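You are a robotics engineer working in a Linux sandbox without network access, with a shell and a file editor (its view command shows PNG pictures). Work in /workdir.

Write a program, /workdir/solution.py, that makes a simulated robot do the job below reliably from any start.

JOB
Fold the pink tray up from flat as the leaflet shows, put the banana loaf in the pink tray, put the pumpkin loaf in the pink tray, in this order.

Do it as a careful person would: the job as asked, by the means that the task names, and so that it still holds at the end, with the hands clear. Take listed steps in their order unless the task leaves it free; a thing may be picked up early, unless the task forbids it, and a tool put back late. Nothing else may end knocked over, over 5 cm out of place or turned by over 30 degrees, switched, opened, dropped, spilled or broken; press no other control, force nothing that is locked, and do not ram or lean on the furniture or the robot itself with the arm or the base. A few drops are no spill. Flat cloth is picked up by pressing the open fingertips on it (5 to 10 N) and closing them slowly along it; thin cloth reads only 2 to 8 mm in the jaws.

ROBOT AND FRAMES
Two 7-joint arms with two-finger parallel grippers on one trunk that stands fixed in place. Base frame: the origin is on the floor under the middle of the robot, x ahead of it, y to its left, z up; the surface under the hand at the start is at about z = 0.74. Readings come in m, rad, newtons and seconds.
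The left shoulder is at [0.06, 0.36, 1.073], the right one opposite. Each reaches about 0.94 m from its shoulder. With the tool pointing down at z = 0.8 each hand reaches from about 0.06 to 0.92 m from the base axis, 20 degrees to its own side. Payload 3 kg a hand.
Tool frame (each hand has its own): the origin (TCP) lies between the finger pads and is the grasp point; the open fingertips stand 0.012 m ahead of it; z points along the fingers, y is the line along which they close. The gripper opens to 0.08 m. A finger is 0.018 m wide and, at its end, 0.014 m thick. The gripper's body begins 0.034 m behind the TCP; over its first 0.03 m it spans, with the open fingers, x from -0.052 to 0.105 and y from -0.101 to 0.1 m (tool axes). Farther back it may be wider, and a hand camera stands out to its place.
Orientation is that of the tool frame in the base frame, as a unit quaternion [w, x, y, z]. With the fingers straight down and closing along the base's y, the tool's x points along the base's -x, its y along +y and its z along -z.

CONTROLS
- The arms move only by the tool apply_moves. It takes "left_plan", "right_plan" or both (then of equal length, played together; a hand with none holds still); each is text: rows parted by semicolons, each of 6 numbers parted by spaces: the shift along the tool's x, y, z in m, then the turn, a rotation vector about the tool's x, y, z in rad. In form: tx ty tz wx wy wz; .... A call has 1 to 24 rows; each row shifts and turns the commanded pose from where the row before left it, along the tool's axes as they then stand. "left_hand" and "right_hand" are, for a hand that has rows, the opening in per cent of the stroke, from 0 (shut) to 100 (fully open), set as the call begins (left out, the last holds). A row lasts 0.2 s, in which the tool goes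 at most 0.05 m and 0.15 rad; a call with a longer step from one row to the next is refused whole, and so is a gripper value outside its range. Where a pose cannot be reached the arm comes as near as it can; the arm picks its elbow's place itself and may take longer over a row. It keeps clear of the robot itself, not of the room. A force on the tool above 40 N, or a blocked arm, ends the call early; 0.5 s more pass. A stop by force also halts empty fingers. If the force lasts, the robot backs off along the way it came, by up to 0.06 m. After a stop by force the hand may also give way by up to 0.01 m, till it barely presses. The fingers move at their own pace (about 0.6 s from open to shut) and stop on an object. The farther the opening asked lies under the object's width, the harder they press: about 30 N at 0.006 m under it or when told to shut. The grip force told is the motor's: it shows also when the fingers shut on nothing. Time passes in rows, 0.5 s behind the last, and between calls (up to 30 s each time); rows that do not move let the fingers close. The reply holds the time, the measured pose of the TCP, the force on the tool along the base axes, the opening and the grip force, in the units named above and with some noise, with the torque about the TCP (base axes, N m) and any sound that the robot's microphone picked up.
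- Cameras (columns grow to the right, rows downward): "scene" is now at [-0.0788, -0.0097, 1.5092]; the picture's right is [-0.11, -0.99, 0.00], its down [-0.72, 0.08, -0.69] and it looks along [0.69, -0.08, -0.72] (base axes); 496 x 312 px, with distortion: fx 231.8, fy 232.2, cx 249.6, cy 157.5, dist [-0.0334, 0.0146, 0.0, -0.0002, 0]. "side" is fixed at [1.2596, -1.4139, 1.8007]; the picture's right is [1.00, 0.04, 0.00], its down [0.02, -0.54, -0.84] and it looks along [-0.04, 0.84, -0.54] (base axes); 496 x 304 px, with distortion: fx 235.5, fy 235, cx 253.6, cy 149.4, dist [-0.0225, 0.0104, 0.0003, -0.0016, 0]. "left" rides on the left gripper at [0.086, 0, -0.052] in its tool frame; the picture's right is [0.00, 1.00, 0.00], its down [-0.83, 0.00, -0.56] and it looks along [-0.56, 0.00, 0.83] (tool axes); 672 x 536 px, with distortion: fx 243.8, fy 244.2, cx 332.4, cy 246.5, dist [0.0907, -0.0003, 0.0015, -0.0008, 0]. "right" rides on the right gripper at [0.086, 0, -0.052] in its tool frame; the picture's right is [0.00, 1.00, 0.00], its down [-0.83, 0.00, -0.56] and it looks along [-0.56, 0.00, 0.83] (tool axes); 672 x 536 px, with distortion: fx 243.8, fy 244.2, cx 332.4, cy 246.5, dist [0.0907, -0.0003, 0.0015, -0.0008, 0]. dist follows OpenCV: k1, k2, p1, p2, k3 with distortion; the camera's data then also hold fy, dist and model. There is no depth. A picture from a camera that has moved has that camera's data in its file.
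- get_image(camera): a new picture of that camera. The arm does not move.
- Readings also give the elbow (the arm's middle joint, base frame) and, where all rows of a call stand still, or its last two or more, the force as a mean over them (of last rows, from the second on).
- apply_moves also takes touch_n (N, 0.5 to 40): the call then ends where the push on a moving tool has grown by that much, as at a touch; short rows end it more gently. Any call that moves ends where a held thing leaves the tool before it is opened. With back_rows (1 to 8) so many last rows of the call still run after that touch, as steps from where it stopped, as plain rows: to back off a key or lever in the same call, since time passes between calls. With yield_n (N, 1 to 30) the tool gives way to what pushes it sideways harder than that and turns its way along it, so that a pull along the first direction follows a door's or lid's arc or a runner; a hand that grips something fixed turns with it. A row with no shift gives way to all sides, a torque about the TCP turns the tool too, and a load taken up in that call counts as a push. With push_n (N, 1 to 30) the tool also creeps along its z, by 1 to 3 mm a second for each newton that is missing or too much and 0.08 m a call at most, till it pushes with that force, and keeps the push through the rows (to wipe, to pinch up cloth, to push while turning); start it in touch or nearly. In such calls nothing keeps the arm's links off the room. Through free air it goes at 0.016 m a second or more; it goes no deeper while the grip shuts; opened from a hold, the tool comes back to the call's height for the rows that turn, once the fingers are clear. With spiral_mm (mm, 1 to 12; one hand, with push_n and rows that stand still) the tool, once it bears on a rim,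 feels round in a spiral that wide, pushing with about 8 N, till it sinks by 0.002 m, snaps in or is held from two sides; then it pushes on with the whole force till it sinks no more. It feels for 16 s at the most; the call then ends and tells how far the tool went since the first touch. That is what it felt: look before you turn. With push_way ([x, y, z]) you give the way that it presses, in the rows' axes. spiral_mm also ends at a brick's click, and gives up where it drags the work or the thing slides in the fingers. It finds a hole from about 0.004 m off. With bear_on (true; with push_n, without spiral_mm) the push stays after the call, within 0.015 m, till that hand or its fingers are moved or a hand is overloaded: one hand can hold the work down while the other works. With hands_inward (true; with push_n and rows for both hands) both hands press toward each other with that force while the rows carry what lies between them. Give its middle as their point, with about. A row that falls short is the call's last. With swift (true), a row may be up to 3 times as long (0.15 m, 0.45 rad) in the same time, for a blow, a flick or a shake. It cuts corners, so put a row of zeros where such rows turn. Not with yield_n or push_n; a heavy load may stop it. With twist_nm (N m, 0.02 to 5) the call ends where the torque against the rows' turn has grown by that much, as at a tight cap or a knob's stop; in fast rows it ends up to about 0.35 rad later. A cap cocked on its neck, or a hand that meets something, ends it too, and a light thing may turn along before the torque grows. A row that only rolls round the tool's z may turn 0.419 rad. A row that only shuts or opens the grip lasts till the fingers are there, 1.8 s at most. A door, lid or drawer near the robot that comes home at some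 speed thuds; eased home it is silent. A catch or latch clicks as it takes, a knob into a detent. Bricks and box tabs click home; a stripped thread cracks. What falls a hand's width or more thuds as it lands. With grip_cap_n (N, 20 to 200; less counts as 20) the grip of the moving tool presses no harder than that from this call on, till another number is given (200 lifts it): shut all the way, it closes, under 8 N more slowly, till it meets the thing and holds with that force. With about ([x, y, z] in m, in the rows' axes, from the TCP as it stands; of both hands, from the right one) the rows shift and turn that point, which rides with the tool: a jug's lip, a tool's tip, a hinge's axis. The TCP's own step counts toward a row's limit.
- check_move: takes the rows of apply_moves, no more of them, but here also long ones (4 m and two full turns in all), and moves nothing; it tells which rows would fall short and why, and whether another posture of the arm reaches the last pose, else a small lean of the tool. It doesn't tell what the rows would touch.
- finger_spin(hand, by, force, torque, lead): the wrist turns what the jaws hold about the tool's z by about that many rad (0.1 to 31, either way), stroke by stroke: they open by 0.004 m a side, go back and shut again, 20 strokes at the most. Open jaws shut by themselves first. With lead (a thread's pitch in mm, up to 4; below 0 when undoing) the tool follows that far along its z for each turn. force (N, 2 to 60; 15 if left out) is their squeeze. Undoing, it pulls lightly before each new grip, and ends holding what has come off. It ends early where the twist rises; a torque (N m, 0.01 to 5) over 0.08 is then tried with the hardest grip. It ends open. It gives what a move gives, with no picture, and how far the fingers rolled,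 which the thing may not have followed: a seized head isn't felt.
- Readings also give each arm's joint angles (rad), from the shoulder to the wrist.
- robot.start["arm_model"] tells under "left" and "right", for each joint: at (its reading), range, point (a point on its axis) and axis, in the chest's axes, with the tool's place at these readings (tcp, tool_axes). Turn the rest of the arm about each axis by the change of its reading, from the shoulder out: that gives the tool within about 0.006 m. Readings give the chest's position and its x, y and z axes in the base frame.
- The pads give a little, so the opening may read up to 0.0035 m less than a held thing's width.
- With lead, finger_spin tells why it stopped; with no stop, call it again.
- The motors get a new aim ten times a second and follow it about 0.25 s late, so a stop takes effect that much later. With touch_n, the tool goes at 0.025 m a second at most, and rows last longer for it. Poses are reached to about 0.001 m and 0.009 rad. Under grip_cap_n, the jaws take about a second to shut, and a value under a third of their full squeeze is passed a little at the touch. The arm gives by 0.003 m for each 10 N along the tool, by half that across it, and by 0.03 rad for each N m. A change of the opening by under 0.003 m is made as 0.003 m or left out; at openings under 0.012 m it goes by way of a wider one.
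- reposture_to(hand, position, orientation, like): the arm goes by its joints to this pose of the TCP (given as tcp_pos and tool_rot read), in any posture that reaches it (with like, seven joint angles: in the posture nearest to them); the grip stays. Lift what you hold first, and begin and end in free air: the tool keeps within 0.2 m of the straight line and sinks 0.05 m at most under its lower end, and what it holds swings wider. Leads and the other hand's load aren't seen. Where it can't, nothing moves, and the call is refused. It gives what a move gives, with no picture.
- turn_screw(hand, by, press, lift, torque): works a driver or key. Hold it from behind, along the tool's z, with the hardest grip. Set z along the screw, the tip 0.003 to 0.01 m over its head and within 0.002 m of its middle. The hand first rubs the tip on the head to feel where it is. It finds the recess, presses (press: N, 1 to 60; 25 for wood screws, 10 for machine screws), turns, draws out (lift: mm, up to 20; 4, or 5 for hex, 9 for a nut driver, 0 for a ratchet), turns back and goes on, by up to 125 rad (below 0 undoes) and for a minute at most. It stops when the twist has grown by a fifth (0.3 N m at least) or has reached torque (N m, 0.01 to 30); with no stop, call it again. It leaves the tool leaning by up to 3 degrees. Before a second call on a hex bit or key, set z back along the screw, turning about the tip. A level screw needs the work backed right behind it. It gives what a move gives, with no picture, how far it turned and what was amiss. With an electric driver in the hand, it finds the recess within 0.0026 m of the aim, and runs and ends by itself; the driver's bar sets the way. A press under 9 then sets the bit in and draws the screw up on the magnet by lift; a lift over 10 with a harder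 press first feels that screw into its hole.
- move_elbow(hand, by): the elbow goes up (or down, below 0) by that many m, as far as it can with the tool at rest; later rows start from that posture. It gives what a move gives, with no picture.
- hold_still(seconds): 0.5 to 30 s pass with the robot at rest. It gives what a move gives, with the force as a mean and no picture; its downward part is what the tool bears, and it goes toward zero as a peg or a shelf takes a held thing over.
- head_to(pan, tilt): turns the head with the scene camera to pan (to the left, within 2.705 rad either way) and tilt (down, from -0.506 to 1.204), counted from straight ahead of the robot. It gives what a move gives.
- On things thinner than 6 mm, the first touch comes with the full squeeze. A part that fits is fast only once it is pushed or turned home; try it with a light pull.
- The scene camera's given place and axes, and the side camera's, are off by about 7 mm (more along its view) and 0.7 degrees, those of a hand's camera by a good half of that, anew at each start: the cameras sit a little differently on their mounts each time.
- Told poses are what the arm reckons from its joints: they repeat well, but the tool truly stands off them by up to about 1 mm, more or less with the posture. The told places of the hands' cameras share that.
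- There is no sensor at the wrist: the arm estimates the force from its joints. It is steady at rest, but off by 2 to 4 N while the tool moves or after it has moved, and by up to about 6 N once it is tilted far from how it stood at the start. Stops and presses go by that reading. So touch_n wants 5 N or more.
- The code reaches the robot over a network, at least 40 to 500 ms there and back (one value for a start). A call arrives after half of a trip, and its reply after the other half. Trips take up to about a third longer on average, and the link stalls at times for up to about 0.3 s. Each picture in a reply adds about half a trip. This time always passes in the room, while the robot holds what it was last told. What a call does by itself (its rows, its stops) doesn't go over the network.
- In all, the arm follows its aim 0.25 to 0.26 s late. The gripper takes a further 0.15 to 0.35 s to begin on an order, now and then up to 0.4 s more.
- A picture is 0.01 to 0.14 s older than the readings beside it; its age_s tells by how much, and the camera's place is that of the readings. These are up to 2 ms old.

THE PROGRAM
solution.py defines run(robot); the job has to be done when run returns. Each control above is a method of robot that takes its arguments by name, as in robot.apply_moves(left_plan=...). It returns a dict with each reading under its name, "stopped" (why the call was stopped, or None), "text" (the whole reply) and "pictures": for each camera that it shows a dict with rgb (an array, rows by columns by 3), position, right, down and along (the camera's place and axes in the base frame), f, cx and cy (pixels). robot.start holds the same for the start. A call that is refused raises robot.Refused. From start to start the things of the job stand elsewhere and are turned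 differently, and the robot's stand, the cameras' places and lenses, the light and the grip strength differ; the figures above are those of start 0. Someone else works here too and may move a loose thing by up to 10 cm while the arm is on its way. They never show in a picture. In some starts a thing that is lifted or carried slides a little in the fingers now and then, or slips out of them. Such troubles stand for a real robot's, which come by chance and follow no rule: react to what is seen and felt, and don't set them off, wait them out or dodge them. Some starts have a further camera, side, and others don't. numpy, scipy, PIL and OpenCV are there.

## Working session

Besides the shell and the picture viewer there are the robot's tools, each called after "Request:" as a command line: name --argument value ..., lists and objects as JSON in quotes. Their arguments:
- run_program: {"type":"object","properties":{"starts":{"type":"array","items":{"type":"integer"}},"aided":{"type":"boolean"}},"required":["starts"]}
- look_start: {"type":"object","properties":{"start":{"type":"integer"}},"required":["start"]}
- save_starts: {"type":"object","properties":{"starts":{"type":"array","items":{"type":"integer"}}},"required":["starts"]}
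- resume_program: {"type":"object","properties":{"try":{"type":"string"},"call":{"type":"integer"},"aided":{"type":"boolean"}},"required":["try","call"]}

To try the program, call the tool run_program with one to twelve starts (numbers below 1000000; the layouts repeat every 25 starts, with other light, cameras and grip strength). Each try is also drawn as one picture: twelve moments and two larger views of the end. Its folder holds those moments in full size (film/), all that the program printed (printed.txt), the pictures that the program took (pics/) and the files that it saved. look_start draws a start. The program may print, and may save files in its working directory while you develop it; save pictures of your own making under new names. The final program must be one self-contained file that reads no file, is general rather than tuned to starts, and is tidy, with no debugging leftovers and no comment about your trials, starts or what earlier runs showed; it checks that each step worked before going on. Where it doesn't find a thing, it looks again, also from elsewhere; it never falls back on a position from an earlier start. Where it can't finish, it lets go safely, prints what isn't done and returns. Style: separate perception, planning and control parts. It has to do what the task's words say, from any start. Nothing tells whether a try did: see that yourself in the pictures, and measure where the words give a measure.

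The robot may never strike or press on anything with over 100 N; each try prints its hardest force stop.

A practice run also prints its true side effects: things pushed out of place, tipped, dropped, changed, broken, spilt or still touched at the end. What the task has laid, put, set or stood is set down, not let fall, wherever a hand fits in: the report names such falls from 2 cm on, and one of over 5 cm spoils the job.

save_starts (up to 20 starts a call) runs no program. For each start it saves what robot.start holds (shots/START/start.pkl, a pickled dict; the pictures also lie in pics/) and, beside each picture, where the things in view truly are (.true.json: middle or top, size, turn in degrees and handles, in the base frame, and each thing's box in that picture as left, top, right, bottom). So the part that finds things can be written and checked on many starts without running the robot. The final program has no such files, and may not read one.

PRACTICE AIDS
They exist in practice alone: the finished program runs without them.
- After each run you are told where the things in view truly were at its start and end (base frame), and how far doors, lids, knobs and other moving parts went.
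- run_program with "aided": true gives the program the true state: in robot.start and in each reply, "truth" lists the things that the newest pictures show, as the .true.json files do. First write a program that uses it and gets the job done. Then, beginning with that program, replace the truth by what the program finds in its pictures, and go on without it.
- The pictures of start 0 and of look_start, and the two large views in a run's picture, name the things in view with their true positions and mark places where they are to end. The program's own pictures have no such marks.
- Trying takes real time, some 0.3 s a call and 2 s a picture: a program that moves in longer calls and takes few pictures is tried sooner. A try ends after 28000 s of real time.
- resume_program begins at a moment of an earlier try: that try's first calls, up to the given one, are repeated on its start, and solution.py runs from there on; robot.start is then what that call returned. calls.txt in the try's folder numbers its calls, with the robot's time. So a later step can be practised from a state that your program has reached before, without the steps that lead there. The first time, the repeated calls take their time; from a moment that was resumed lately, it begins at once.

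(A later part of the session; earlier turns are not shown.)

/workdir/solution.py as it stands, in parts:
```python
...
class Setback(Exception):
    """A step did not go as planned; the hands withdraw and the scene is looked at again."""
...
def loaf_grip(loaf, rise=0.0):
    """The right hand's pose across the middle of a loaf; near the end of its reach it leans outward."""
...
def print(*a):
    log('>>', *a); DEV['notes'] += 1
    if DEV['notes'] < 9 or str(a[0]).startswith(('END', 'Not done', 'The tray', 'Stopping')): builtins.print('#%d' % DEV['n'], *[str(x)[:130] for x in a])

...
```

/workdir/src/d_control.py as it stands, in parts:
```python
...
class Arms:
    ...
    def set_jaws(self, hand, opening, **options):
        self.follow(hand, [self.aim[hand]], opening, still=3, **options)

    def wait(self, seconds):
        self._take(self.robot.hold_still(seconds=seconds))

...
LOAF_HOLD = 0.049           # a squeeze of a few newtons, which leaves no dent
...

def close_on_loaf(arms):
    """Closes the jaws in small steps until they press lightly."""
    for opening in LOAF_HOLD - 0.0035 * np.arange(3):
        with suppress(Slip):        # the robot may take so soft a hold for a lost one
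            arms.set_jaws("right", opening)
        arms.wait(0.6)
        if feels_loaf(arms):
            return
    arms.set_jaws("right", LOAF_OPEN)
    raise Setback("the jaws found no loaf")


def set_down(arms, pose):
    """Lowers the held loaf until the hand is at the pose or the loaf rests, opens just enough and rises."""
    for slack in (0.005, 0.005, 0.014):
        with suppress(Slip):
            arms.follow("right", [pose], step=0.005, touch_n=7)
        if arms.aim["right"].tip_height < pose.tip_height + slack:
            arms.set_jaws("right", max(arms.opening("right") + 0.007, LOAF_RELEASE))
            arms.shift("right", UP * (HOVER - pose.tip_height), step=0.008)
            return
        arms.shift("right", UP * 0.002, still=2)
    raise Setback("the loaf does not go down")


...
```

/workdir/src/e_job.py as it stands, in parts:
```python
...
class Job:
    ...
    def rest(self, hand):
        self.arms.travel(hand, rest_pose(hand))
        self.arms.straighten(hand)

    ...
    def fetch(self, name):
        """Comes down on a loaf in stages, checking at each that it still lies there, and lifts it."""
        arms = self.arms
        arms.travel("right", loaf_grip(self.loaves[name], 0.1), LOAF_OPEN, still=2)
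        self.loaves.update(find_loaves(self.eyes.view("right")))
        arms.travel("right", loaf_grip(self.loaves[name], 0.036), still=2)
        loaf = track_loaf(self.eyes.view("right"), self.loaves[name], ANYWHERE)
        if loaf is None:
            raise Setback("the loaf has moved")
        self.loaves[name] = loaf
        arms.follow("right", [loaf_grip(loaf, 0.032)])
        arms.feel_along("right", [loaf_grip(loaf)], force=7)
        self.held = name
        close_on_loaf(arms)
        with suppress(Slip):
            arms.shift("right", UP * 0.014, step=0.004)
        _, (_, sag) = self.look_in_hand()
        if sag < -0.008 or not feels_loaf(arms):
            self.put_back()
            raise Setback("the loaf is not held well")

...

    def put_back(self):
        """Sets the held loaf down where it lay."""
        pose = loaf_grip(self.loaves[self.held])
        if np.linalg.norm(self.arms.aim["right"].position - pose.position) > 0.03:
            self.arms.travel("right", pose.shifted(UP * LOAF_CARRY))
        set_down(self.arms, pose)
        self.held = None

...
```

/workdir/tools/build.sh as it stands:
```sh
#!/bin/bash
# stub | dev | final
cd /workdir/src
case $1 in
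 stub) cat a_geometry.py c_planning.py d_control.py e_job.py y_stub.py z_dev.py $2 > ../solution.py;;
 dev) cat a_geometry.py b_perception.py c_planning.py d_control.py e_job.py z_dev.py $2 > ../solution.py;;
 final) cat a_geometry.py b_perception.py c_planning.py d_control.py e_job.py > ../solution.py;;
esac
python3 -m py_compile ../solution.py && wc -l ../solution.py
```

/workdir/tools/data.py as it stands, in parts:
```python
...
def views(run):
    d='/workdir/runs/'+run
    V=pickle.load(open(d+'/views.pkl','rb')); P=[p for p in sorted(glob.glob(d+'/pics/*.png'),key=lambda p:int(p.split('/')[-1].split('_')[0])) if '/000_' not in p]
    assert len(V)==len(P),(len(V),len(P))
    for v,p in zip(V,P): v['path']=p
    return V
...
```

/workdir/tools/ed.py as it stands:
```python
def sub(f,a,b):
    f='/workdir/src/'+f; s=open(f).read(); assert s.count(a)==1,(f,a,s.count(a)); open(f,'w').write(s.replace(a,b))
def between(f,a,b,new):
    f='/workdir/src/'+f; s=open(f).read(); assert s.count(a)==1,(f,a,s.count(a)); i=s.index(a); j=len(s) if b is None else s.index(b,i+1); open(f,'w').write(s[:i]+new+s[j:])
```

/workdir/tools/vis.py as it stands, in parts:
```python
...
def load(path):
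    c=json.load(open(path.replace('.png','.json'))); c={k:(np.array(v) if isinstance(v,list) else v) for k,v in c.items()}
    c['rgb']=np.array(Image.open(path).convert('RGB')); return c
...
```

Request:
run_program --starts '[28,34,61]'

```text
start 28: the program ran to its end; ended at 98 s after 89 calls; force stops 1, the hardest at 40 N; side effects: none; picture: runs/049_start28/film.png
truly, at the start (base frame, m): pink tray middle [0.717, 0.211, 0.741], turned -64.0 degrees; banana loaf middle [0.736, -0.323, 0.771], turned 5.0 degrees; pink tray inside top [0.721, 0.213, 0.743], turned -64.0 degrees; pumpkin loaf middle [0.728, -0.231, 0.771], turned 5.0 degrees; pink tray left front ear middle [0.572, 0.268, 0.741], turned to 0.0 degrees (shut 90.0, open 0.0); pink tray left inner wall middle [0.641, 0.362, 0.741], turned to 0.0 degrees (shut 90.0, open 0.0); pink tray left wall top middle [0.655, 0.336, 0.741], turned to 0.0 degrees (shut 90.0, open 0.0); pink tray left outer wall middle [0.668, 0.309, 0.741], turned to 0.0 degrees (shut 90.0, open 0.0); pink tray front wall middle [0.622, 0.164, 0.741], turned to 0.0 degrees (shut 90.0, open 0.0); pink tray left back ear middle [0.759, 0.361, 0.741], turned to 0.0 degrees (shut 90.0, open 0.0); loaf board middle [0.732, -0.277, 0.744], turned 5.0 degrees; pink tray back wall middle [0.812, 0.258, 0.741], turned to -0.0 degrees (shut 90.0, open 0.0); pink tray right front ear middle [0.675, 0.061, 0.741], turned to 0.0 degrees (shut 90.0, open 0.0); pink tray right outer wall middle [0.766, 0.113, 0.741], turned to 0.0 degrees (shut 90.0, open 0.0); pink tray right wall top middle [0.779, 0.086, 0.741], turned to 0.0 degrees (shut 90.0, open 0.0); pink tray right inner wall middle [0.793, 0.06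, 0.741], turned to 0.0 degrees (shut 90.0, open 0.0)
truly, at the end (base frame, m): pink tray middle [0.717, 0.211, 0.741], turned -64.0 degrees; banana loaf middle [0.737, -0.322, 0.771], turned 5.0 degrees; pink tray inside top [0.721, 0.213, 0.743], turned -64.0 degrees; pumpkin loaf middle [0.73, -0.233, 0.771], turned 6.0 degrees; loaf board middle [0.732, -0.277, 0.744], turned 5.0 degrees; pink tray right front ear middle [0.675, 0.061, 0.741], turned to 0.0 degrees (shut 90.0, open 0.0); pink tray right inner wall middle [0.793, 0.06, 0.741], turned to 0.0 degrees (shut 90.0, open 0.0); pink tray right wall top middle [0.779, 0.086, 0.741], turned to 0.0 degrees (shut 90.0, open 0.0); pink tray left inner wall middle [0.641, 0.362, 0.741], turned to 0.0 degrees (shut 90.0, open 0.0); pink tray left wall top middle [0.655, 0.336, 0.741], turned to 0.0 degrees (shut 90.0, open 0.0); pink tray right outer wall middle [0.766, 0.113, 0.741], turned to 0.0 degrees (shut 90.0, open 0.0); pink tray left front ear middle [0.572, 0.268, 0.741], turned to 0.0 degrees (shut 90.0, open 0.0); pink tray left outer wall middle [0.668, 0.309, 0.741], turned to 0.0 degrees (shut 90.0, open 0.0); pink tray left back ear middle [0.759, 0.361, 0.741], turned to 0.0 degrees (shut 90.0, open 0.0); pink tray front wall middle [0.622, 0.164, 0.741], turned to 0.0 degrees (shut 90.0, open 0.0); pink tray right back ear middle [0.862, 0.154, 0.741], turned to 0.0 degrees (shut 90.0, open 0.0)
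truly, parts that move: pink tray left front ear turns from 90 (shut) to 0 (open) degrees: 0 at the start, 0 to 0 on the way, 0 at the end; pink tray left inner wall turns from 90 (shut) to 0 (open) degrees: 0 at the start, 0 to 0 on the way, 0 at the end; pink tray left wall top turns from 90 (shut) to 0 (open) degrees: 0 at the start, 0 to 0 on the way, 0 at the end; pink tray left outer wall turns from 90 (shut) to 0 (open) degrees: 0 at the start, 0 to 0 on the way, 0 at the end; pink tray front wall turns from 90 (shut) to 0 (open) degrees: 0 at the start, 0 to 0 on the way, 0 at the end; pink tray left back ear turns from 90 (shut) to 0 (open) degrees: 0 at the start, 0 to 0 on the way, 0 at the end; pink tray back wall turns from 90 (shut) to 0 (open) degrees: -0 at the start, -0 to -0 on the way, -0 at the end; pink tray right front ear turns from 90 (shut) to 0 (open) degrees: 0 at the start, 0 to 0 on the way, 0 at the end
#17 Stopping: probe.
#17 Not done: folding the tray, putting the banana loaf in the tray, putting the pumpkin loaf in the tray.
#17 END real 85

start 34: the program ran to its end; ended at 107 s after 89 calls; force stops 0; side effects: none; picture: runs/049_start34/film.png
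truly, at the start (base frame, m): pink tray middle [0.718, 0.069, 0.741], turned -86.0 degrees; banana loaf middle [0.707, -0.33, 0.771], turned 111.0 degrees; pink tray inside top [0.722, 0.069, 0.743], turned -86.0 degrees; pumpkin loaf middle [0.621, -0.363, 0.771], turned 111.0 degrees; pink tray front wall middle [0.613, 0.061, 0.741], turned to 0.0 degrees (shut 90.0, open 0.0); pink tray left outer wall middle [0.71, 0.178, 0.741], turned to 0.0 degrees (shut 90.0, open 0.0); pink tray left front ear middle [0.606, 0.177, 0.741], turned to 0.0 degrees (shut 90.0, open 0.0); pink tray left wall top middle [0.708, 0.208, 0.741], turned to 0.0 degrees (shut 90.0, open 0.0); pink tray left inner wall middle [0.706, 0.238, 0.741], turned to 0.0 degrees (shut 90.0, open 0.0); pink tray back wall middle [0.823, 0.076, 0.741], turned to -0.0 degrees (shut 90.0, open 0.0); pink tray left back ear middle [0.814, 0.191, 0.741], turned to 0.0 degrees (shut 90.0, open 0.0); pink tray right outer wall middle [0.726, -0.041, 0.741], turned to 0.0 degrees (shut 90.0, open 0.0); pink tray right front ear middle [0.622, -0.054, 0.741], turned to 0.0 degrees (shut 90.0, open 0.0); pink tray right wall top middle [0.728, -0.071, 0.741], turned to 0.0 degrees (shut 90.0, open 0.0); pink tray right inner wall middle [0.73, -0.1, 0.741], turned to 0.0 degrees (shut 90.0, open 0.0); pink tray right back ear middle [0.83, -0.039, 0.741], turned to 0.0 degrees (shut 90.0, open 0.0)
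truly, at the end (base frame, m): pink tray middle [0.718, 0.069, 0.741], turned -86.0 degrees; banana loaf middle [0.705, -0.33, 0.771], turned 112.0 degrees; pink tray inside top [0.722, 0.069, 0.743], turned -86.0 degrees; pumpkin loaf middle [0.617, -0.363, 0.771], turned 111.0 degrees; loaf board middle [0.664, -0.346, 0.744], turned 111.0 degrees; pink tray right inner wall middle [0.73, -0.1, 0.741], turned to 0.0 degrees (shut 90.0, open 0.0); pink tray right front ear middle [0.622, -0.054, 0.741], turned to 0.0 degrees (shut 90.0, open 0.0); pink tray right wall top middle [0.728, -0.071, 0.741], turned to 0.0 degrees (shut 90.0, open 0.0); pink tray right outer wall middle [0.726, -0.041, 0.741], turned to 0.0 degrees (shut 90.0, open 0.0); pink tray right back ear middle [0.83, -0.039, 0.741], turned to 0.0 degrees (shut 90.0, open 0.0); pink tray front wall middle [0.613, 0.061, 0.741], turned to 0.0 degrees (shut 90.0, open 0.0)
truly, parts that move: pink tray front wall turns from 90 (shut) to 0 (open) degrees: 0 at the start, 0 to 0 on the way, 0 at the end; pink tray left outer wall turns from 90 (shut) to 0 (open) degrees: 0 at the start, 0 to 0 on the way, 0 at the end; pink tray left front ear turns from 90 (shut) to 0 (open) degrees: 0 at the start, 0 to 0 on the way, 0 at the end; pink tray left wall top turns from 90 (shut) to 0 (open) degrees: 0 at the start, 0 to 0 on the way, 0 at the end; pink tray left inner wall turns from 90 (shut) to 0 (open) degrees: 0 at the start, 0 to 0 on the way, 0 at the end; pink tray back wall turns from 90 (shut) to 0 (open) degrees: -0 at the start, -0 to -0 on the way, -0 at the end; pink tray left back ear turns from 90 (shut) to 0 (open) degrees: 0 at the start, 0 to 0 on the way, 0 at the end; pink tray right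 outer wall turns from 90 (shut) to 0 (open) degrees: 0 at the start, 0 to 0 on the way, 0 at the end
#17 Stopping: probe.
#17 Not done: folding the tray, putting the banana loaf in the tray, putting the pumpkin loaf in the tray.
#17 END real 87

start 61: the program ran to its end; ended at 120 s after 89 calls; force stops 0; side effects: none; picture: runs/049_start61/film.png
truly, at the start (base frame, m): pink tray middle [0.723, 0.046, 0.741], turned -83.0 degrees; banana loaf middle [0.682, -0.377, 0.771], turned 44.0 degrees; pink tray inside top [0.727, 0.046, 0.743], turned -83.0 degrees; pumpkin loaf middle [0.618, -0.311, 0.771], turned 44.0 degrees; loaf board middle [0.65, -0.344, 0.744], turned 44.0 degrees; pink tray left outer wall middle [0.71, 0.155, 0.741], turned to 0.0 degrees (shut 90.0, open 0.0); pink tray left wall top middle [0.707, 0.185, 0.741], turned to 0.0 degrees (shut 90.0, open 0.0); pink tray left front ear middle [0.606, 0.149, 0.741], turned to 0.0 degrees (shut 90.0, open 0.0); pink tray left inner wall middle [0.703, 0.214, 0.741], turned to 0.0 degrees (shut 90.0, open 0.0); pink tray front wall middle [0.618, 0.034, 0.741], turned to 0.0 degrees (shut 90.0, open 0.0); pink tray left back ear middle [0.813, 0.173, 0.741], turned to 0.0 degrees (shut 90.0, open 0.0); pink tray back wall middle [0.828, 0.058, 0.741], turned to -0.0 degrees (shut 90.0, open 0.0); pink tray right outer wall middle [0.736, -0.063, 0.741], turned to 0.0 degrees (shut 90.0, open 0.0); bake sale leaflet middle [0.974, 0.03, 0.873], turned -90.0 degrees; pink tray right front ear middle [0.633, -0.081, 0.741], turned to 0.0 degrees (shut 90.0, open 0.0); pink tray right wall top middle [0.739, -0.093, 0.741], turned to 0.0 degrees (shut 90.0, open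 0.0)
truly, at the end (base frame, m): pink tray middle [0.723, 0.046, 0.741], turned -83.0 degrees; banana loaf middle [0.683, -0.378, 0.771], turned 44.0 degrees; pink tray inside top [0.727, 0.046, 0.743], turned -83.0 degrees; pumpkin loaf middle [0.617, -0.31, 0.771], turned 44.0 degrees; loaf board middle [0.65, -0.344, 0.744], turned 44.0 degrees; pink tray right inner wall middle [0.742, -0.122, 0.741], turned to 0.0 degrees (shut 90.0, open 0.0); pink tray right front ear middle [0.633, -0.081, 0.741], turned to 0.0 degrees (shut 90.0, open 0.0); pink tray right wall top middle [0.739, -0.093, 0.741], turned to 0.0 degrees (shut 90.0, open 0.0); pink tray right outer wall middle [0.736, -0.063, 0.741], turned to 0.0 degrees (shut 90.0, open 0.0); pink tray right back ear middle [0.84, -0.057, 0.741], turned to 0.0 degrees (shut 90.0, open 0.0); pink tray front wall middle [0.618, 0.034, 0.741], turned to 0.0 degrees (shut 90.0, open 0.0); pink tray back wall middle [0.828, 0.058, 0.741], turned to -0.0 degrees (shut 90.0, open 0.0)
truly, parts that move: pink tray left outer wall turns from 90 (shut) to 0 (open) degrees: 0 at the start, 0 to 0 on the way, 0 at the end; pink tray left wall top turns from 90 (shut) to 0 (open) degrees: 0 at the start, 0 to 0 on the way, 0 at the end; pink tray left front ear turns from 90 (shut) to 0 (open) degrees: 0 at the start, 0 to 0 on the way, 0 at the end; pink tray left inner wall turns from 90 (shut) to 0 (open) degrees: 0 at the start, 0 to 0 on the way, 0 at the end; pink tray front wall turns from 90 (shut) to 0 (open) degrees: 0 at the start, 0 to 0 on the way, 0 at the end; pink tray left back ear turns from 90 (shut) to 0 (open) degrees: 0 at the start, 0 to 0 on the way, 0 at the end; pink tray back wall turns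 from 90 (shut) to 0 (open) degrees: -0 at the start, -0 to -0 on the way, -0 at the end; pink tray right outer wall turns from 90 (shut) to 0 (open) degrees: 0 at the start, 0 to 0 on the way, 0 at the end
#17 Stopping: probe.
#17 Not done: folding the tray, putting the banana loaf in the tray, putting the pumpkin loaf in the tray.
#17 END real 98
```

```bash
cd /workdir; for s in 28 34 61; do grep -E '^[A-D] ' runs/049_start$s/log.txt | awk '{printf "%s:%s ", $2,$3}'; echo; done
```

```text
48:44.0/11.5 48:43.9/11.2 48:47.3/4.7 48:46.8/5.4 48:43.9/10.5 48:43.9/10.8 48:44.2/10.8 47:46.7/19.2 47:43.2/11.4 47:43.4/12.4 47:43.2/11.2 47:46.3/2.1 47:46.6/4.9 47:43.2/12.3 
48:47.0/5.5 48:46.7/6.1 48:47.3/4.9 48:46.7/5.8 48:47.0/6.1 48:46.7/1.8 48:47.3/5.0 47:42.6/12.8 47:45.8/4.5 47:45.8/4.6 47:45.5/4.9 47:45.5/4.5 47:45.5/5.0 47:46.1/4.4 
48:48.8/2.6 48:48.5/3.0 48:48.5/3.4 48:48.3/2.8 48:48.3/0.7 48:48.8/2.5 48:48.5/2.7 47:47.6/3.5 47:47.6/3.1 47:47.8/3.6 47:47.8/3.8 47:47.8/3.7 47:47.8/3.4 47:47.8/3.4 
```

```bash
cd /workdir; cut -c1-170 runs/049_start28/log.txt; grep -n -v -E "(apply_moves|check_move|hold_still|get_image)$" runs/049_start28/calls.txt | head; sed -n 1,14p runs/049_start28/calls.txt
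```

```text
   loaves #5 b(0.725 -0.323 0.771 y5) p(0.717 -0.234 0.771 y6)  true 
B 48 44.0/11.5 STOP3 h49.1/2.1  m49.1/2.5 m49.1/2.4
B 48 43.9/11.2 STOP3 h48.1/4.2  m49.8/2.4 m48.6/3.2
B 48 47.3/4.7 STOP3 h47.3/4.3  m47.3/4.6 m47.3/4.1
B 48 46.8/5.4 STOP2 h46.7/5.4  m46.7/4.7 m46.7/5.2
B 48 43.9/10.5 STOP3 h49.0/2.8  m49.0/3.0 m49.0/2.7
B 48 43.9/10.8 STOP3 h49.0/2.0  m49.0/3.0 m49.0/2.6
B 48 44.2/10.8 STOP3 h49.0/3.1  m49.0/2.9 m49.0/2.9
A 47 46.7/19.2 STOP3 h48.5/3.0  m47.8/3.3 m47.8/3.2
A 47 43.2/11.4 STOP3 h47.5/6.4  m47.3/1.6 STOP m48.4/3.6
A 47 43.4/12.4 STOP3 h48.2/3.3  m48.2/3.3 m48.2/2.8
A 47 43.2/11.2 STOP3 h48.2/2.8  m48.2/2.7 m48.2/2.8
A 47 46.3/2.1 STOP3 h48.4/6.6  m48.1/2.2 m48.1/2.7
A 47 46.6/4.9 STOP3 h46.6/4.4  m46.4/4.9 m46.4/4.6
A 47 43.2/12.3 STOP2 h48.1/3.2  m48.1/2.8 m48.1/2.8
>> Stopping: probe.
>> Not done: folding the tray, putting the banana loaf in the tray, putting the pumpkin loaf in the tray.
>> END real 85
1 0.1 s check_move
2 2.1 s apply_moves
3 2.1 s check_move
4 3.7 s apply_moves
5 3.8 s get_image
6 4.1 s check_move
7 5.7 s apply_moves
8 5.7 s check_move
9 8.7 s apply_moves
10 10.3 s apply_moves
11 11.4 s hold_still
12 12.4 s apply_moves
13 13.4 s apply_moves
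14 14.6 s apply_moves
```

View /workdir/runs/049_start28/film.png

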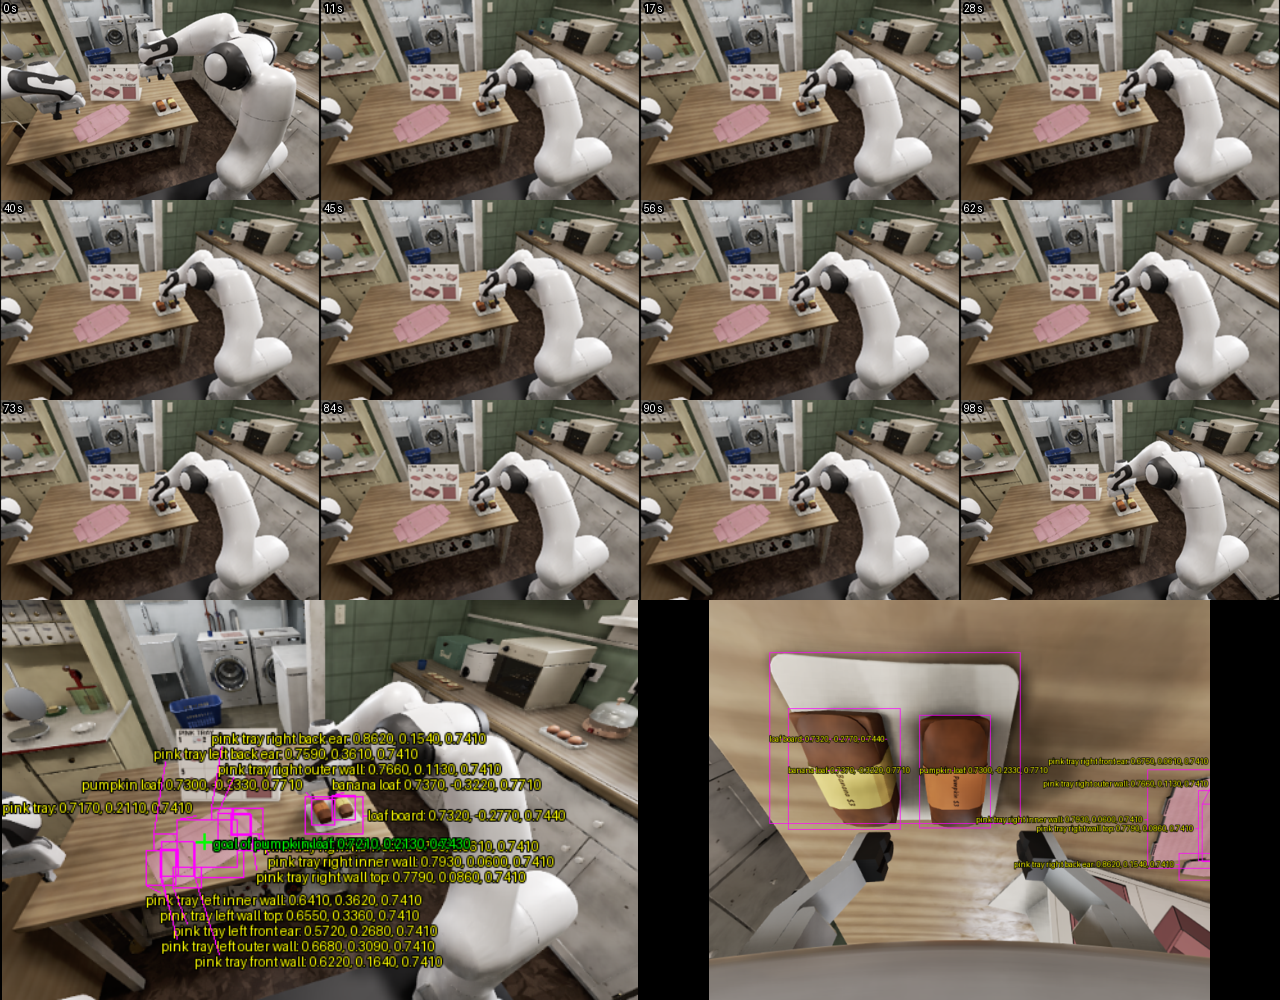

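```bash
cd /workdir; python3 - <<'E'
import sys; sys.path.insert(0,'tools')
from ed import *
between('d_control.py','def close_on_loaf(arms):','def set_down','''def close_on_loaf(arms):
    """Closes the jaws in small steps until they press lightly, and lets them come to rest."""
    for opening in LOAF_HOLD - 0.0035 * np.arange(3):
        try:
            arms.set_jaws("right", opening)
        except Slip:            # the robot may take so soft a hold for a lost one
            break
        first = arms.reading["right_finger_force"]
        arms.wait(0.6)
        if max(first, arms.reading["right_finger_force"]) > 1.3:
            break
    for _ in range(6):
        before = arms.opening("right")
        arms.wait(1.0)
        if abs(arms.opening("right") - before) < 0.0005 and arms.reading["right_finger_force"] < 7:
            return


''')
sub('e_job.py','''            self.put_back()
            raise Setback("the loaf is not held well")''','''            self.put_back(sag)
            raise Setback("the loaf is not held well")''')
sub('e_job.py','''    def put_back(self):
        """Sets the held loaf down where it lay."""
        pose = loaf_grip(self.loaves[self.held])
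''','''    def put_back(self, sag=0.0):
        """Sets the held loaf down where it lay."""
        pose = loaf_grip(self.loaves[self.held], max(0.0, -sag))
''')
E
tools/build.sh final; python3 -m pyflakes solution.py 2>&1 | head
```

```text
1520 ../solution.py
python3.13: No module named pyflakes
```

Request:
run_program --starts '[53,60]'

```text
start 53: the program ran to its end; ended at 958 s after 599 calls; force stops 0; side effects: none; picture: runs/050_start53/film.png
truly, at the start (base frame, m): pink tray middle [0.717, 0.211, 0.741], turned -64.0 degrees; banana loaf middle [0.736, -0.323, 0.771], turned 5.0 degrees; pink tray inside top [0.721, 0.213, 0.743], turned -64.0 degrees; pumpkin loaf middle [0.728, -0.231, 0.771], turned 5.0 degrees; pink tray left front ear middle [0.572, 0.268, 0.741], turned to 0.0 degrees (shut 90.0, open 0.0); pink tray front wall middle [0.622, 0.164, 0.741], turned to 0.0 degrees (shut 90.0, open 0.0); loaf board middle [0.732, -0.277, 0.744], turned 5.0 degrees; pink tray left outer wall middle [0.668, 0.309, 0.741], turned to 0.0 degrees (shut 90.0, open 0.0); pink tray left wall top middle [0.655, 0.336, 0.741], turned to 0.0 degrees (shut 90.0, open 0.0); pink tray left inner wall middle [0.641, 0.362, 0.741], turned to 0.0 degrees (shut 90.0, open 0.0); pink tray right front ear middle [0.675, 0.061, 0.741], turned to 0.0 degrees (shut 90.0, open 0.0); pink tray right outer wall middle [0.766, 0.113, 0.741], turned to 0.0 degrees (shut 90.0, open 0.0); pink tray left back ear middle [0.759, 0.361, 0.741], turned to 0.0 degrees (shut 90.0, open 0.0)
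truly, at the end (base frame, m): pink tray middle [0.67, 0.001, 0.741], turned -180.0 degrees; banana loaf middle [0.667, 0.047, 0.766], turned 1.0 degrees; pink tray inside top [0.67, -0.003, 0.743], turned -180.0 degrees; pumpkin loaf middle [0.667, -0.022, 0.766], turned 0.0 degrees; pink tray right back ear middle [0.591, -0.043, 0.767], turned to 89.6 degrees (shut 90.0, open 0.0); loaf board middle [0.732, -0.277, 0.744], turned 5.0 degrees; pink tray back wall middle [0.671, -0.078, 0.768], turned to 89.4 degrees (shut 90.0, open 0.0); pink tray right wall top middle [0.59, 0.001, 0.795], turned to 89.2 degrees (shut 90.0, open 0.0); pink tray right outer wall middle [0.587, 0.001, 0.768], turned to 89.5 degrees (shut 90.0, open 0.0); pink tray right inner wall middle [0.594, 0.001, 0.769], turned to 90.0 degrees (shut 90.0, open 0.0); pink tray right front ear middle [0.59, 0.044, 0.767], turned to 89.6 degrees (shut 90.0, open 0.0); pink tray left back ear middle [0.751, -0.042, 0.767], turned to 89.6 degrees (shut 90.0, open 0.0); pink tray left wall top middle [0.751, 0.002, 0.795], turned to 88.6 degrees (shut 90.0, open 0.0)
truly, parts that move: pink tray left front ear turns from 90 (shut) to 0 (open) degrees: 0 at the start, -9.2 to 159.8 on the way, 89.6 at the end; pink tray front wall turns from 90 (shut) to 0 (open) degrees: 0 at the start, 0 to 140.9 on the way, 89.5 at the end; pink tray left outer wall turns from 90 (shut) to 0 (open) degrees: 0 at the start, -1.5 to 90.5 on the way, 89.5 at the end; pink tray left wall top turns from 90 (shut) to 0 (open) degrees: 0 at the start, -0.3 to 99.3 on the way, 88.6 at the end; pink tray left inner wall turns from 90 (shut) to 0 (open) degrees: 0 at the start, 0 to 109.1 on the way, 90.6 at the end;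 pink tray right front ear turns from 90 (shut) to 0 (open) degrees: 0 at the start, -9.2 to 163 on the way, 89.6 at the end; pink tray right outer wall turns from 90 (shut) to 0 (open) degrees: 0 at the start, -2.2 to 90.5 on the way, 89.5 at the end; pink tray left back ear turns from 90 (shut) to 0 (open) degrees: 0 at the start, -8.4 to 161.8 on the way, 89.6 at the end
The tray is folded and both loaves lie in it.

start 60: the program ran to its end; ended at 929 s after 612 calls; force stops 0; side effects: none; picture: runs/050_start60/film.png
truly, at the start (base frame, m): pink tray middle [0.675, 0.023, 0.741], turned -48.0 degrees; banana loaf middle [0.645, -0.369, 0.771], turned 80.0 degrees; pink tray inside top [0.678, 0.026, 0.743], turned -48.0 degrees; pumpkin loaf middle [0.555, -0.353, 0.771], turned 80.0 degrees; loaf board middle [0.6, -0.361, 0.744], turned 80.0 degrees; pink tray left inner wall middle [0.563, 0.15, 0.741], turned to 0.0 degrees (shut 90.0, open 0.0); pink tray left wall top middle [0.582, 0.128, 0.741], turned to 0.0 degrees (shut 90.0, open 0.0); pink tray left outer wall middle [0.602, 0.105, 0.741], turned to 0.0 degrees (shut 90.0, open 0.0); pink tray left front ear middle [0.521, 0.04, 0.741], turned to 0.0 degrees (shut 90.0, open 0.0); pink tray left back ear middle [0.676, 0.179, 0.741], turned to 0.0 degrees (shut 90.0, open 0.0); pink tray front wall middle [0.596, -0.047, 0.741], turned to 0.0 degrees (shut 90.0, open 0.0); pink tray right front ear middle [0.674, -0.132, 0.741], turned to 0.0 degrees (shut 90.0, open 0.0); pink tray back wall middle [0.754, 0.094, 0.741], turned to -0.0 degrees (shut 90.0, open 0.0); pink tray right outer wall middle [0.749, -0.059, 0.741], turned to 0.0 degrees (shut 90.0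, open 0.0); pink tray right inner wall middle [0.788, -0.103, 0.741], turned to 0.0 degrees (shut 90.0, open 0.0); pink tray right wall top middle [0.768, -0.081, 0.741], turned to 0.0 degrees (shut 90.0, open 0.0)
truly, at the end (base frame, m): pink tray middle [0.62, -0.005, 0.741], turned 0.0 degrees; banana loaf middle [0.619, 0.042, 0.766], turned -1.0 degrees; pink tray inside top [0.62, -0.001, 0.743], turned 0.0 degrees; pumpkin loaf middle [0.616, -0.027, 0.766], turned -1.0 degrees; loaf board middle [0.6, -0.361, 0.744], turned 80.0 degrees; pink tray front wall middle [0.619, -0.084, 0.768], turned to 89.4 degrees (shut 90.0, open 0.0); pink tray left wall top middle [0.54, -0.004, 0.795], turned to 89.0 degrees (shut 90.0, open 0.0); pink tray left outer wall middle [0.536, -0.004, 0.768], turned to 89.5 degrees (shut 90.0, open 0.0); pink tray right front ear middle [0.7, -0.049, 0.767], turned to 89.6 degrees (shut 90.0, open 0.0); pink tray right wall top middle [0.7, -0.005, 0.795], turned to 88.7 degrees (shut 90.0, open 0.0); pink tray right inner wall middle [0.696, -0.005, 0.769], turned to 90.5 degrees (shut 90.0, open 0.0); pink tray right outer wall middle [0.704, -0.005, 0.768], turned to 89.5 degrees (shut 90.0, open 0.0); pink tray back wall middle [0.621, 0.075, 0.768], turned to 89.4 degrees (shut 90.0, open 0.0)
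truly, parts that move: pink tray left inner wall turns from 90 (shut) to 0 (open) degrees: 0 at the start, 0 to 107.8 on the way, 90.2 at the end; pink tray left wall top turns from 90 (shut) to 0 (open) degrees: 0 at the start, -0.1 to 99.7 on the way, 89 at the end; pink tray left outer wall turns from 90 (shut) to 0 (open) degrees: 0 at the start, -1.7 to 90.5 on the way, 89.5 at the end; pink tray left front ear turns from 90 (shut) to 0 (open) degrees: 0 at the start, -8.8 to 159.4 on the way, 89.6 at the end; pink tray left back ear turns from 90 (shut) to 0 (open) degrees: 0 at the start, -11.4 to 162.8 on the way, 89.6 at the end; pink tray front wall turns from 90 (shut) to 0 (open) degrees: 0 at the start, 0 to 140.6 on the way, 89.4 at the end; pink tray right front ear turns from 90 (shut) to 0 (open) degrees: 0 at the start, -8.8 to 163.1 on the way, 89.6 at the end; pink tray back wall turns from 90 (shut) to 0 (open) degrees: -0 at the start, -0 to 141.8 on the way, 89.4 at the end
The tray is folded and both loaves lie in it.
```

```bash
cd /workdir; cp solution.py tmp/final_050.py; ls runs/050_start53/pics | head -12; python3 - <<'E'
import glob,pickle,numpy as np
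for d in sorted(glob.glob('/workdir/runs/04[016]_*')):
    try: V=pickle.load(open(d+'/views.pkl','rb'))
    except Exception: continue
    out=[]
    for n in ('banana loaf','pumpkin loaf','loaf board'):
        P=[np.array(v['T'][n]['centre']) for v in V if n in v['T']]
        on=[p for p in P if abs(p[2]-P[0][2])<0.002]
        out.append('%.3f'%max(np.linalg.norm(p[:2]-P[0][:2]) for p in on))
    j=[(v['n'],round(float(np.hypot(v['true'][0]-v['expected'][0],v['true'][1]-v['expected'][1])),3)) for v in V if v.get('true') and v.get('expected') and np.hypot(v['true'][0]-v['expected'][0],v['true'][1]-v['expected'][1])>0.025]
    print(d[14:],out,j)
E
python3 - <<'E'
import cv2,glob
P=sorted(glob.glob('/workdir/runs/050_start53/pics/*left.png'))
im=cv2.imread(P[2]); im2=cv2.imread('/workdir/runs/050_start53/pics/000_scene.png')
print(P[:5],im2.shape)
cv2.imwrite('/workdir/tmp/m.png',cv2.resize(im2,None,fx=3,fy=3,interpolation=cv2.INTER_CUBIC))
E
```

```text
000_left.json
000_left.png
000_right.json
000_right.png
000_scene.json
000_scene.png
000_side.json
000_side.png
005_left.json
005_left.png
009_left.json
009_left.png
040_start1 ['0.000', '0.000', '0.000'] []
040_start10 ['0.000', '0.000', '0.000'] []
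040_start5 ['0.000', '0.000', '0.000'] []
040_start8 ['0.000', '0.000', '0.000'] []
041_start0 ['0.000', '0.000', '0.000'] []
041_start11 ['0.000', '0.000', '0.000'] []
041_start12 ['0.000', '0.000', '0.000'] []
041_start2 ['0.000', '0.000', '0.000'] []
041_start30 ['0.000', '0.000', '0.000'] []
041_start33 ['0.001', '0.001', '0.000'] [(440, 0.561), (443, 0.561), (446, 0.561), (449, 0.561), (452, 0.561), (455, 0.561), (458, 0.561), (461, 0.561), (464, 0.561), (467, 0.561), (470, 0.561), (473, 0.56), (476, 0.561), (479, 0.56), (482, 0.561), (485, 0.561), (488, 0.561), (491, 0.561), (494, 0.561), (497, 0.561), (500, 0.561), (503, 0.561), (506, 0.561), (509, 0.561)]
041_start4 ['0.000', '0.000', '0.000'] []
041_start6 ['0.000', '0.000', '0.000'] []
041_start7 ['0.000', '0.000', '0.001'] []
041_start9 ['0.000', '0.000', '0.000'] []
046_start12 ['0.000', '0.000', '0.000'] []
046_start2 ['0.000', '0.000', '0.000'] []
046_start26 ['0.000', '0.000', '0.000'] []
046_start30 ['0.000', '0.000', '0.000'] []
046_start33 ['0.000', '0.000', '0.000'] []
046_start6 ['0.001', '0.000', '0.000'] []
['/workdir/runs/050_start53/pics/000_left.png', '/workdir/runs/050_start53/pics/005_left.png', '/workdir/runs/050_start53/pics/009_left.png', '/workdir/runs/050_start53/pics/013_left.png', '/workdir/runs/050_start53/pics/017_left.png'] (312, 496, 3)
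```

View /workdir/tmp/m.png

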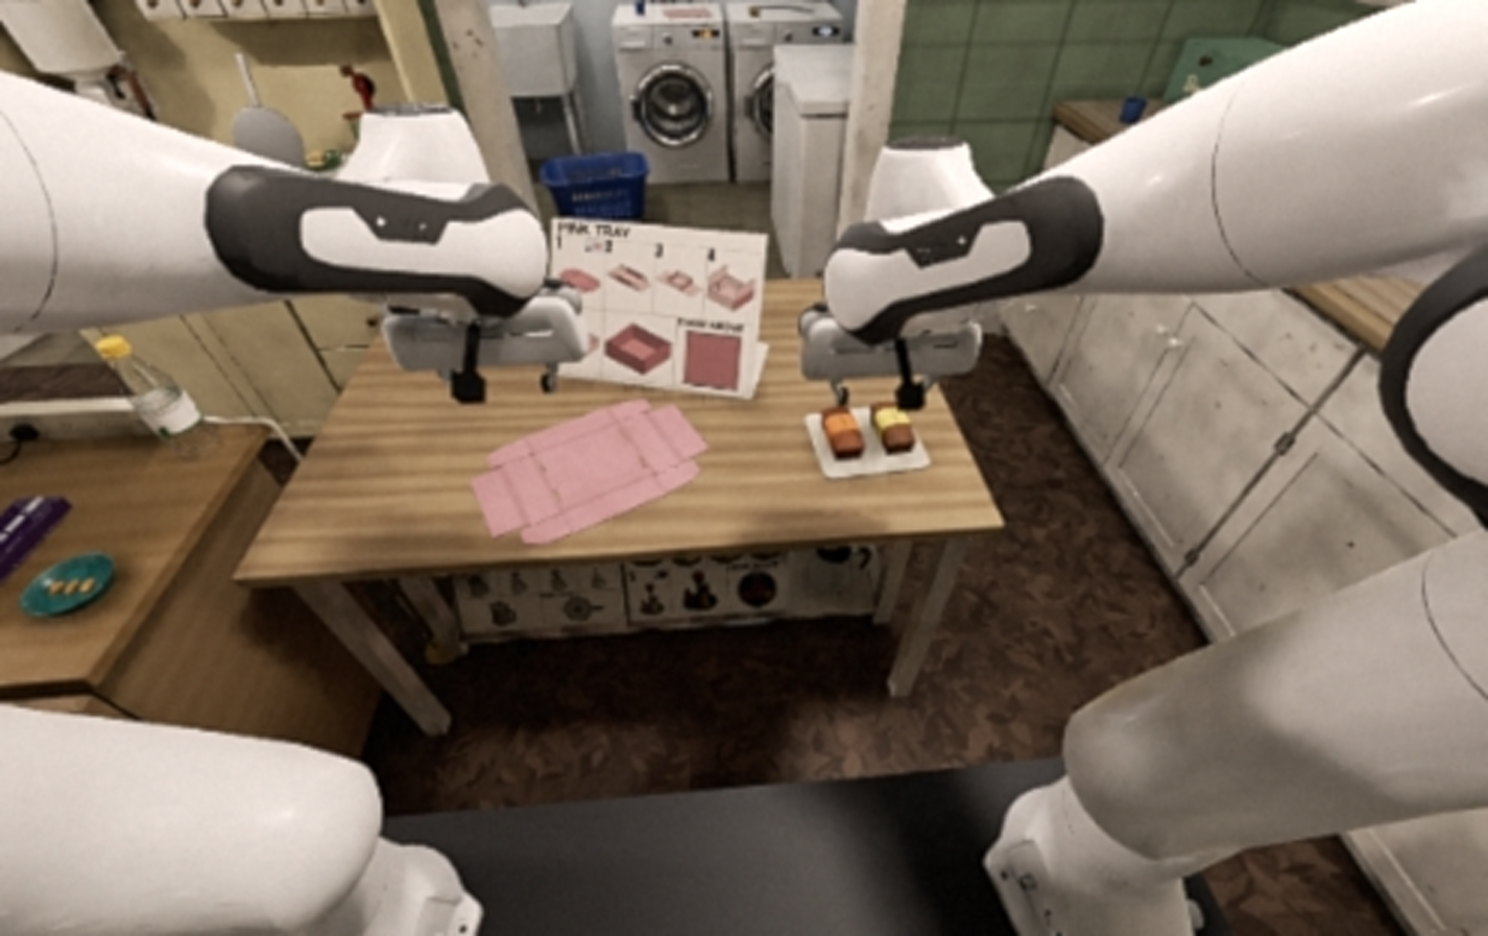

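```bash
cd /workdir; ls runs | head -8; ls runs/001*/pics runs/002*/pics 2>/dev/null | head -40; python3 - <<'E'
import cv2,glob,numpy as np
P=[p for p in sorted(glob.glob('/workdir/runs/001*/pics/*.png')) if 'side' not in p and '000_' not in p][:8]
ims=[cv2.resize(cv2.imread(p),(448,357)) for p in P]
while len(ims)%4: ims.append(ims[0]*0)
cv2.imwrite('/workdir/tmp/m.png',np.vstack([np.hstack(ims[i:i+4]) for i in range(0,len(ims),4)])); print(P)
E
```

```text
002_start0
003_start0
004_start0
005_start0
006_start0
007_start0
008_start0
009_start0
runs/002_start0/pics:
000_left.json
000_left.png
000_right.json
000_right.png
000_scene.json
000_scene.png
000_side.json
000_side.png
002_left.json
002_left.png
004_left.json
004_left.png
015_left.json
015_left.png
024_right.json
024_right.png
026_right.json
026_right.pngTraceback (most recent call last):
  File "<stdin>", line 5, in <module>
    return _nx.concatenate(arrs, 0, dtype=dtype, casting=casting)
           ~~~~~~~~~~~~~~~^^^^^^^^^^^^^^^^^^^^^^^^^^^^^^^^^^^^^^^
ValueError: need at least one array to concatenate
```

View /workdir/tmp/m.png

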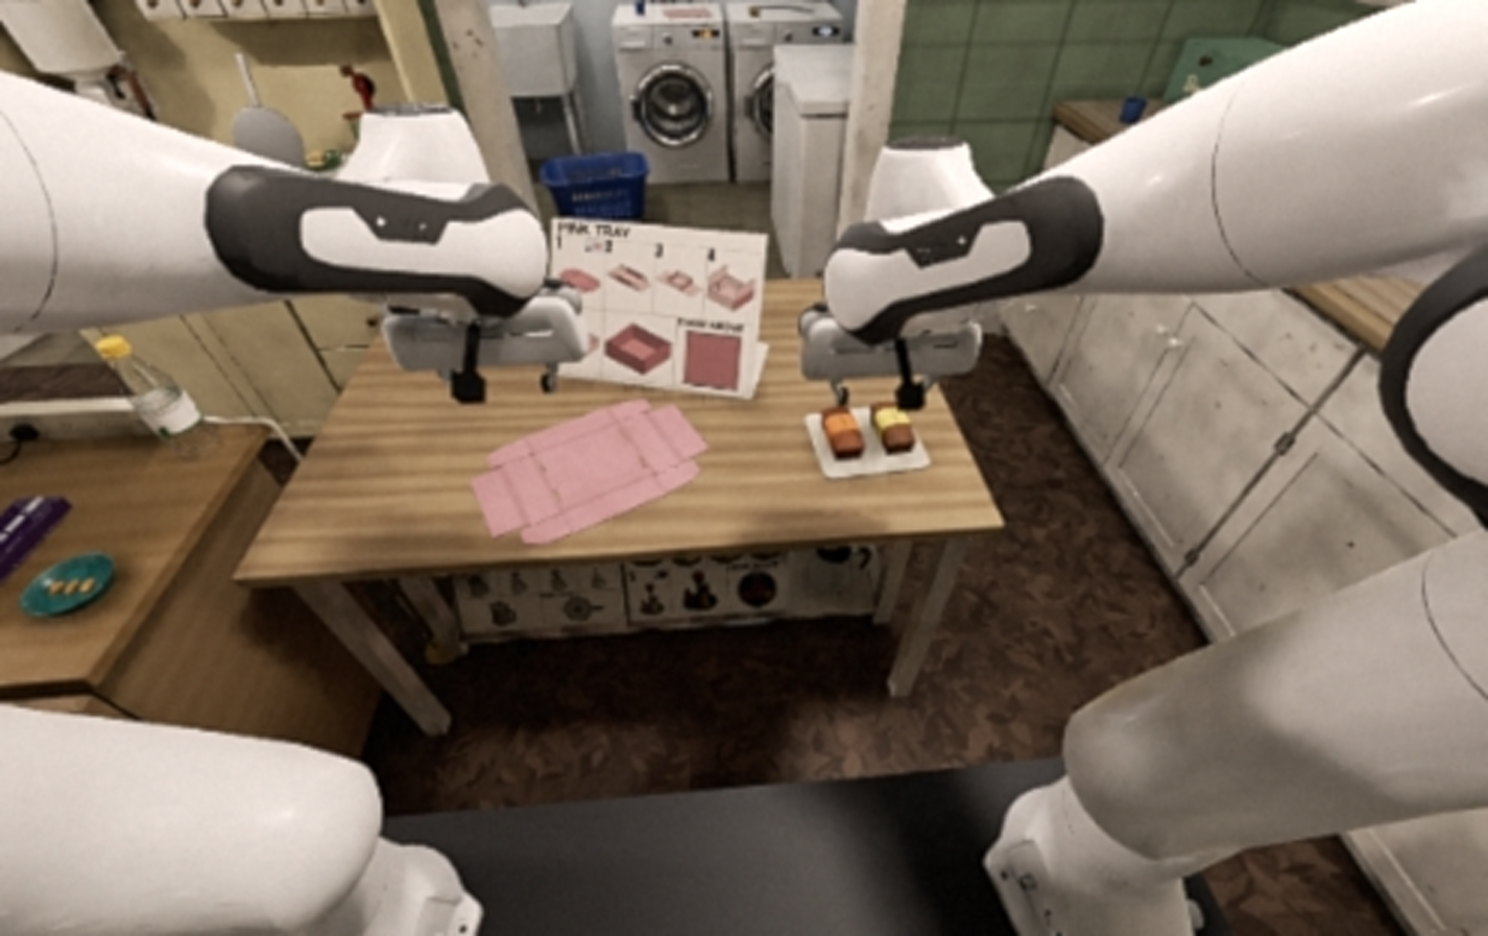

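```bash
cd /workdir; python3 - <<'E'
import cv2,glob,numpy as np
ims=[cv2.imread('/workdir/runs/002_start0/pics/%s.png'%n) for n in ('002_left','004_left','015_left','024_right')]
cv2.imwrite('/workdir/tmp/m.png',np.vstack([np.hstack(ims[:2]),np.hstack(ims[2:])]))
E
```

```text
(no output)
```

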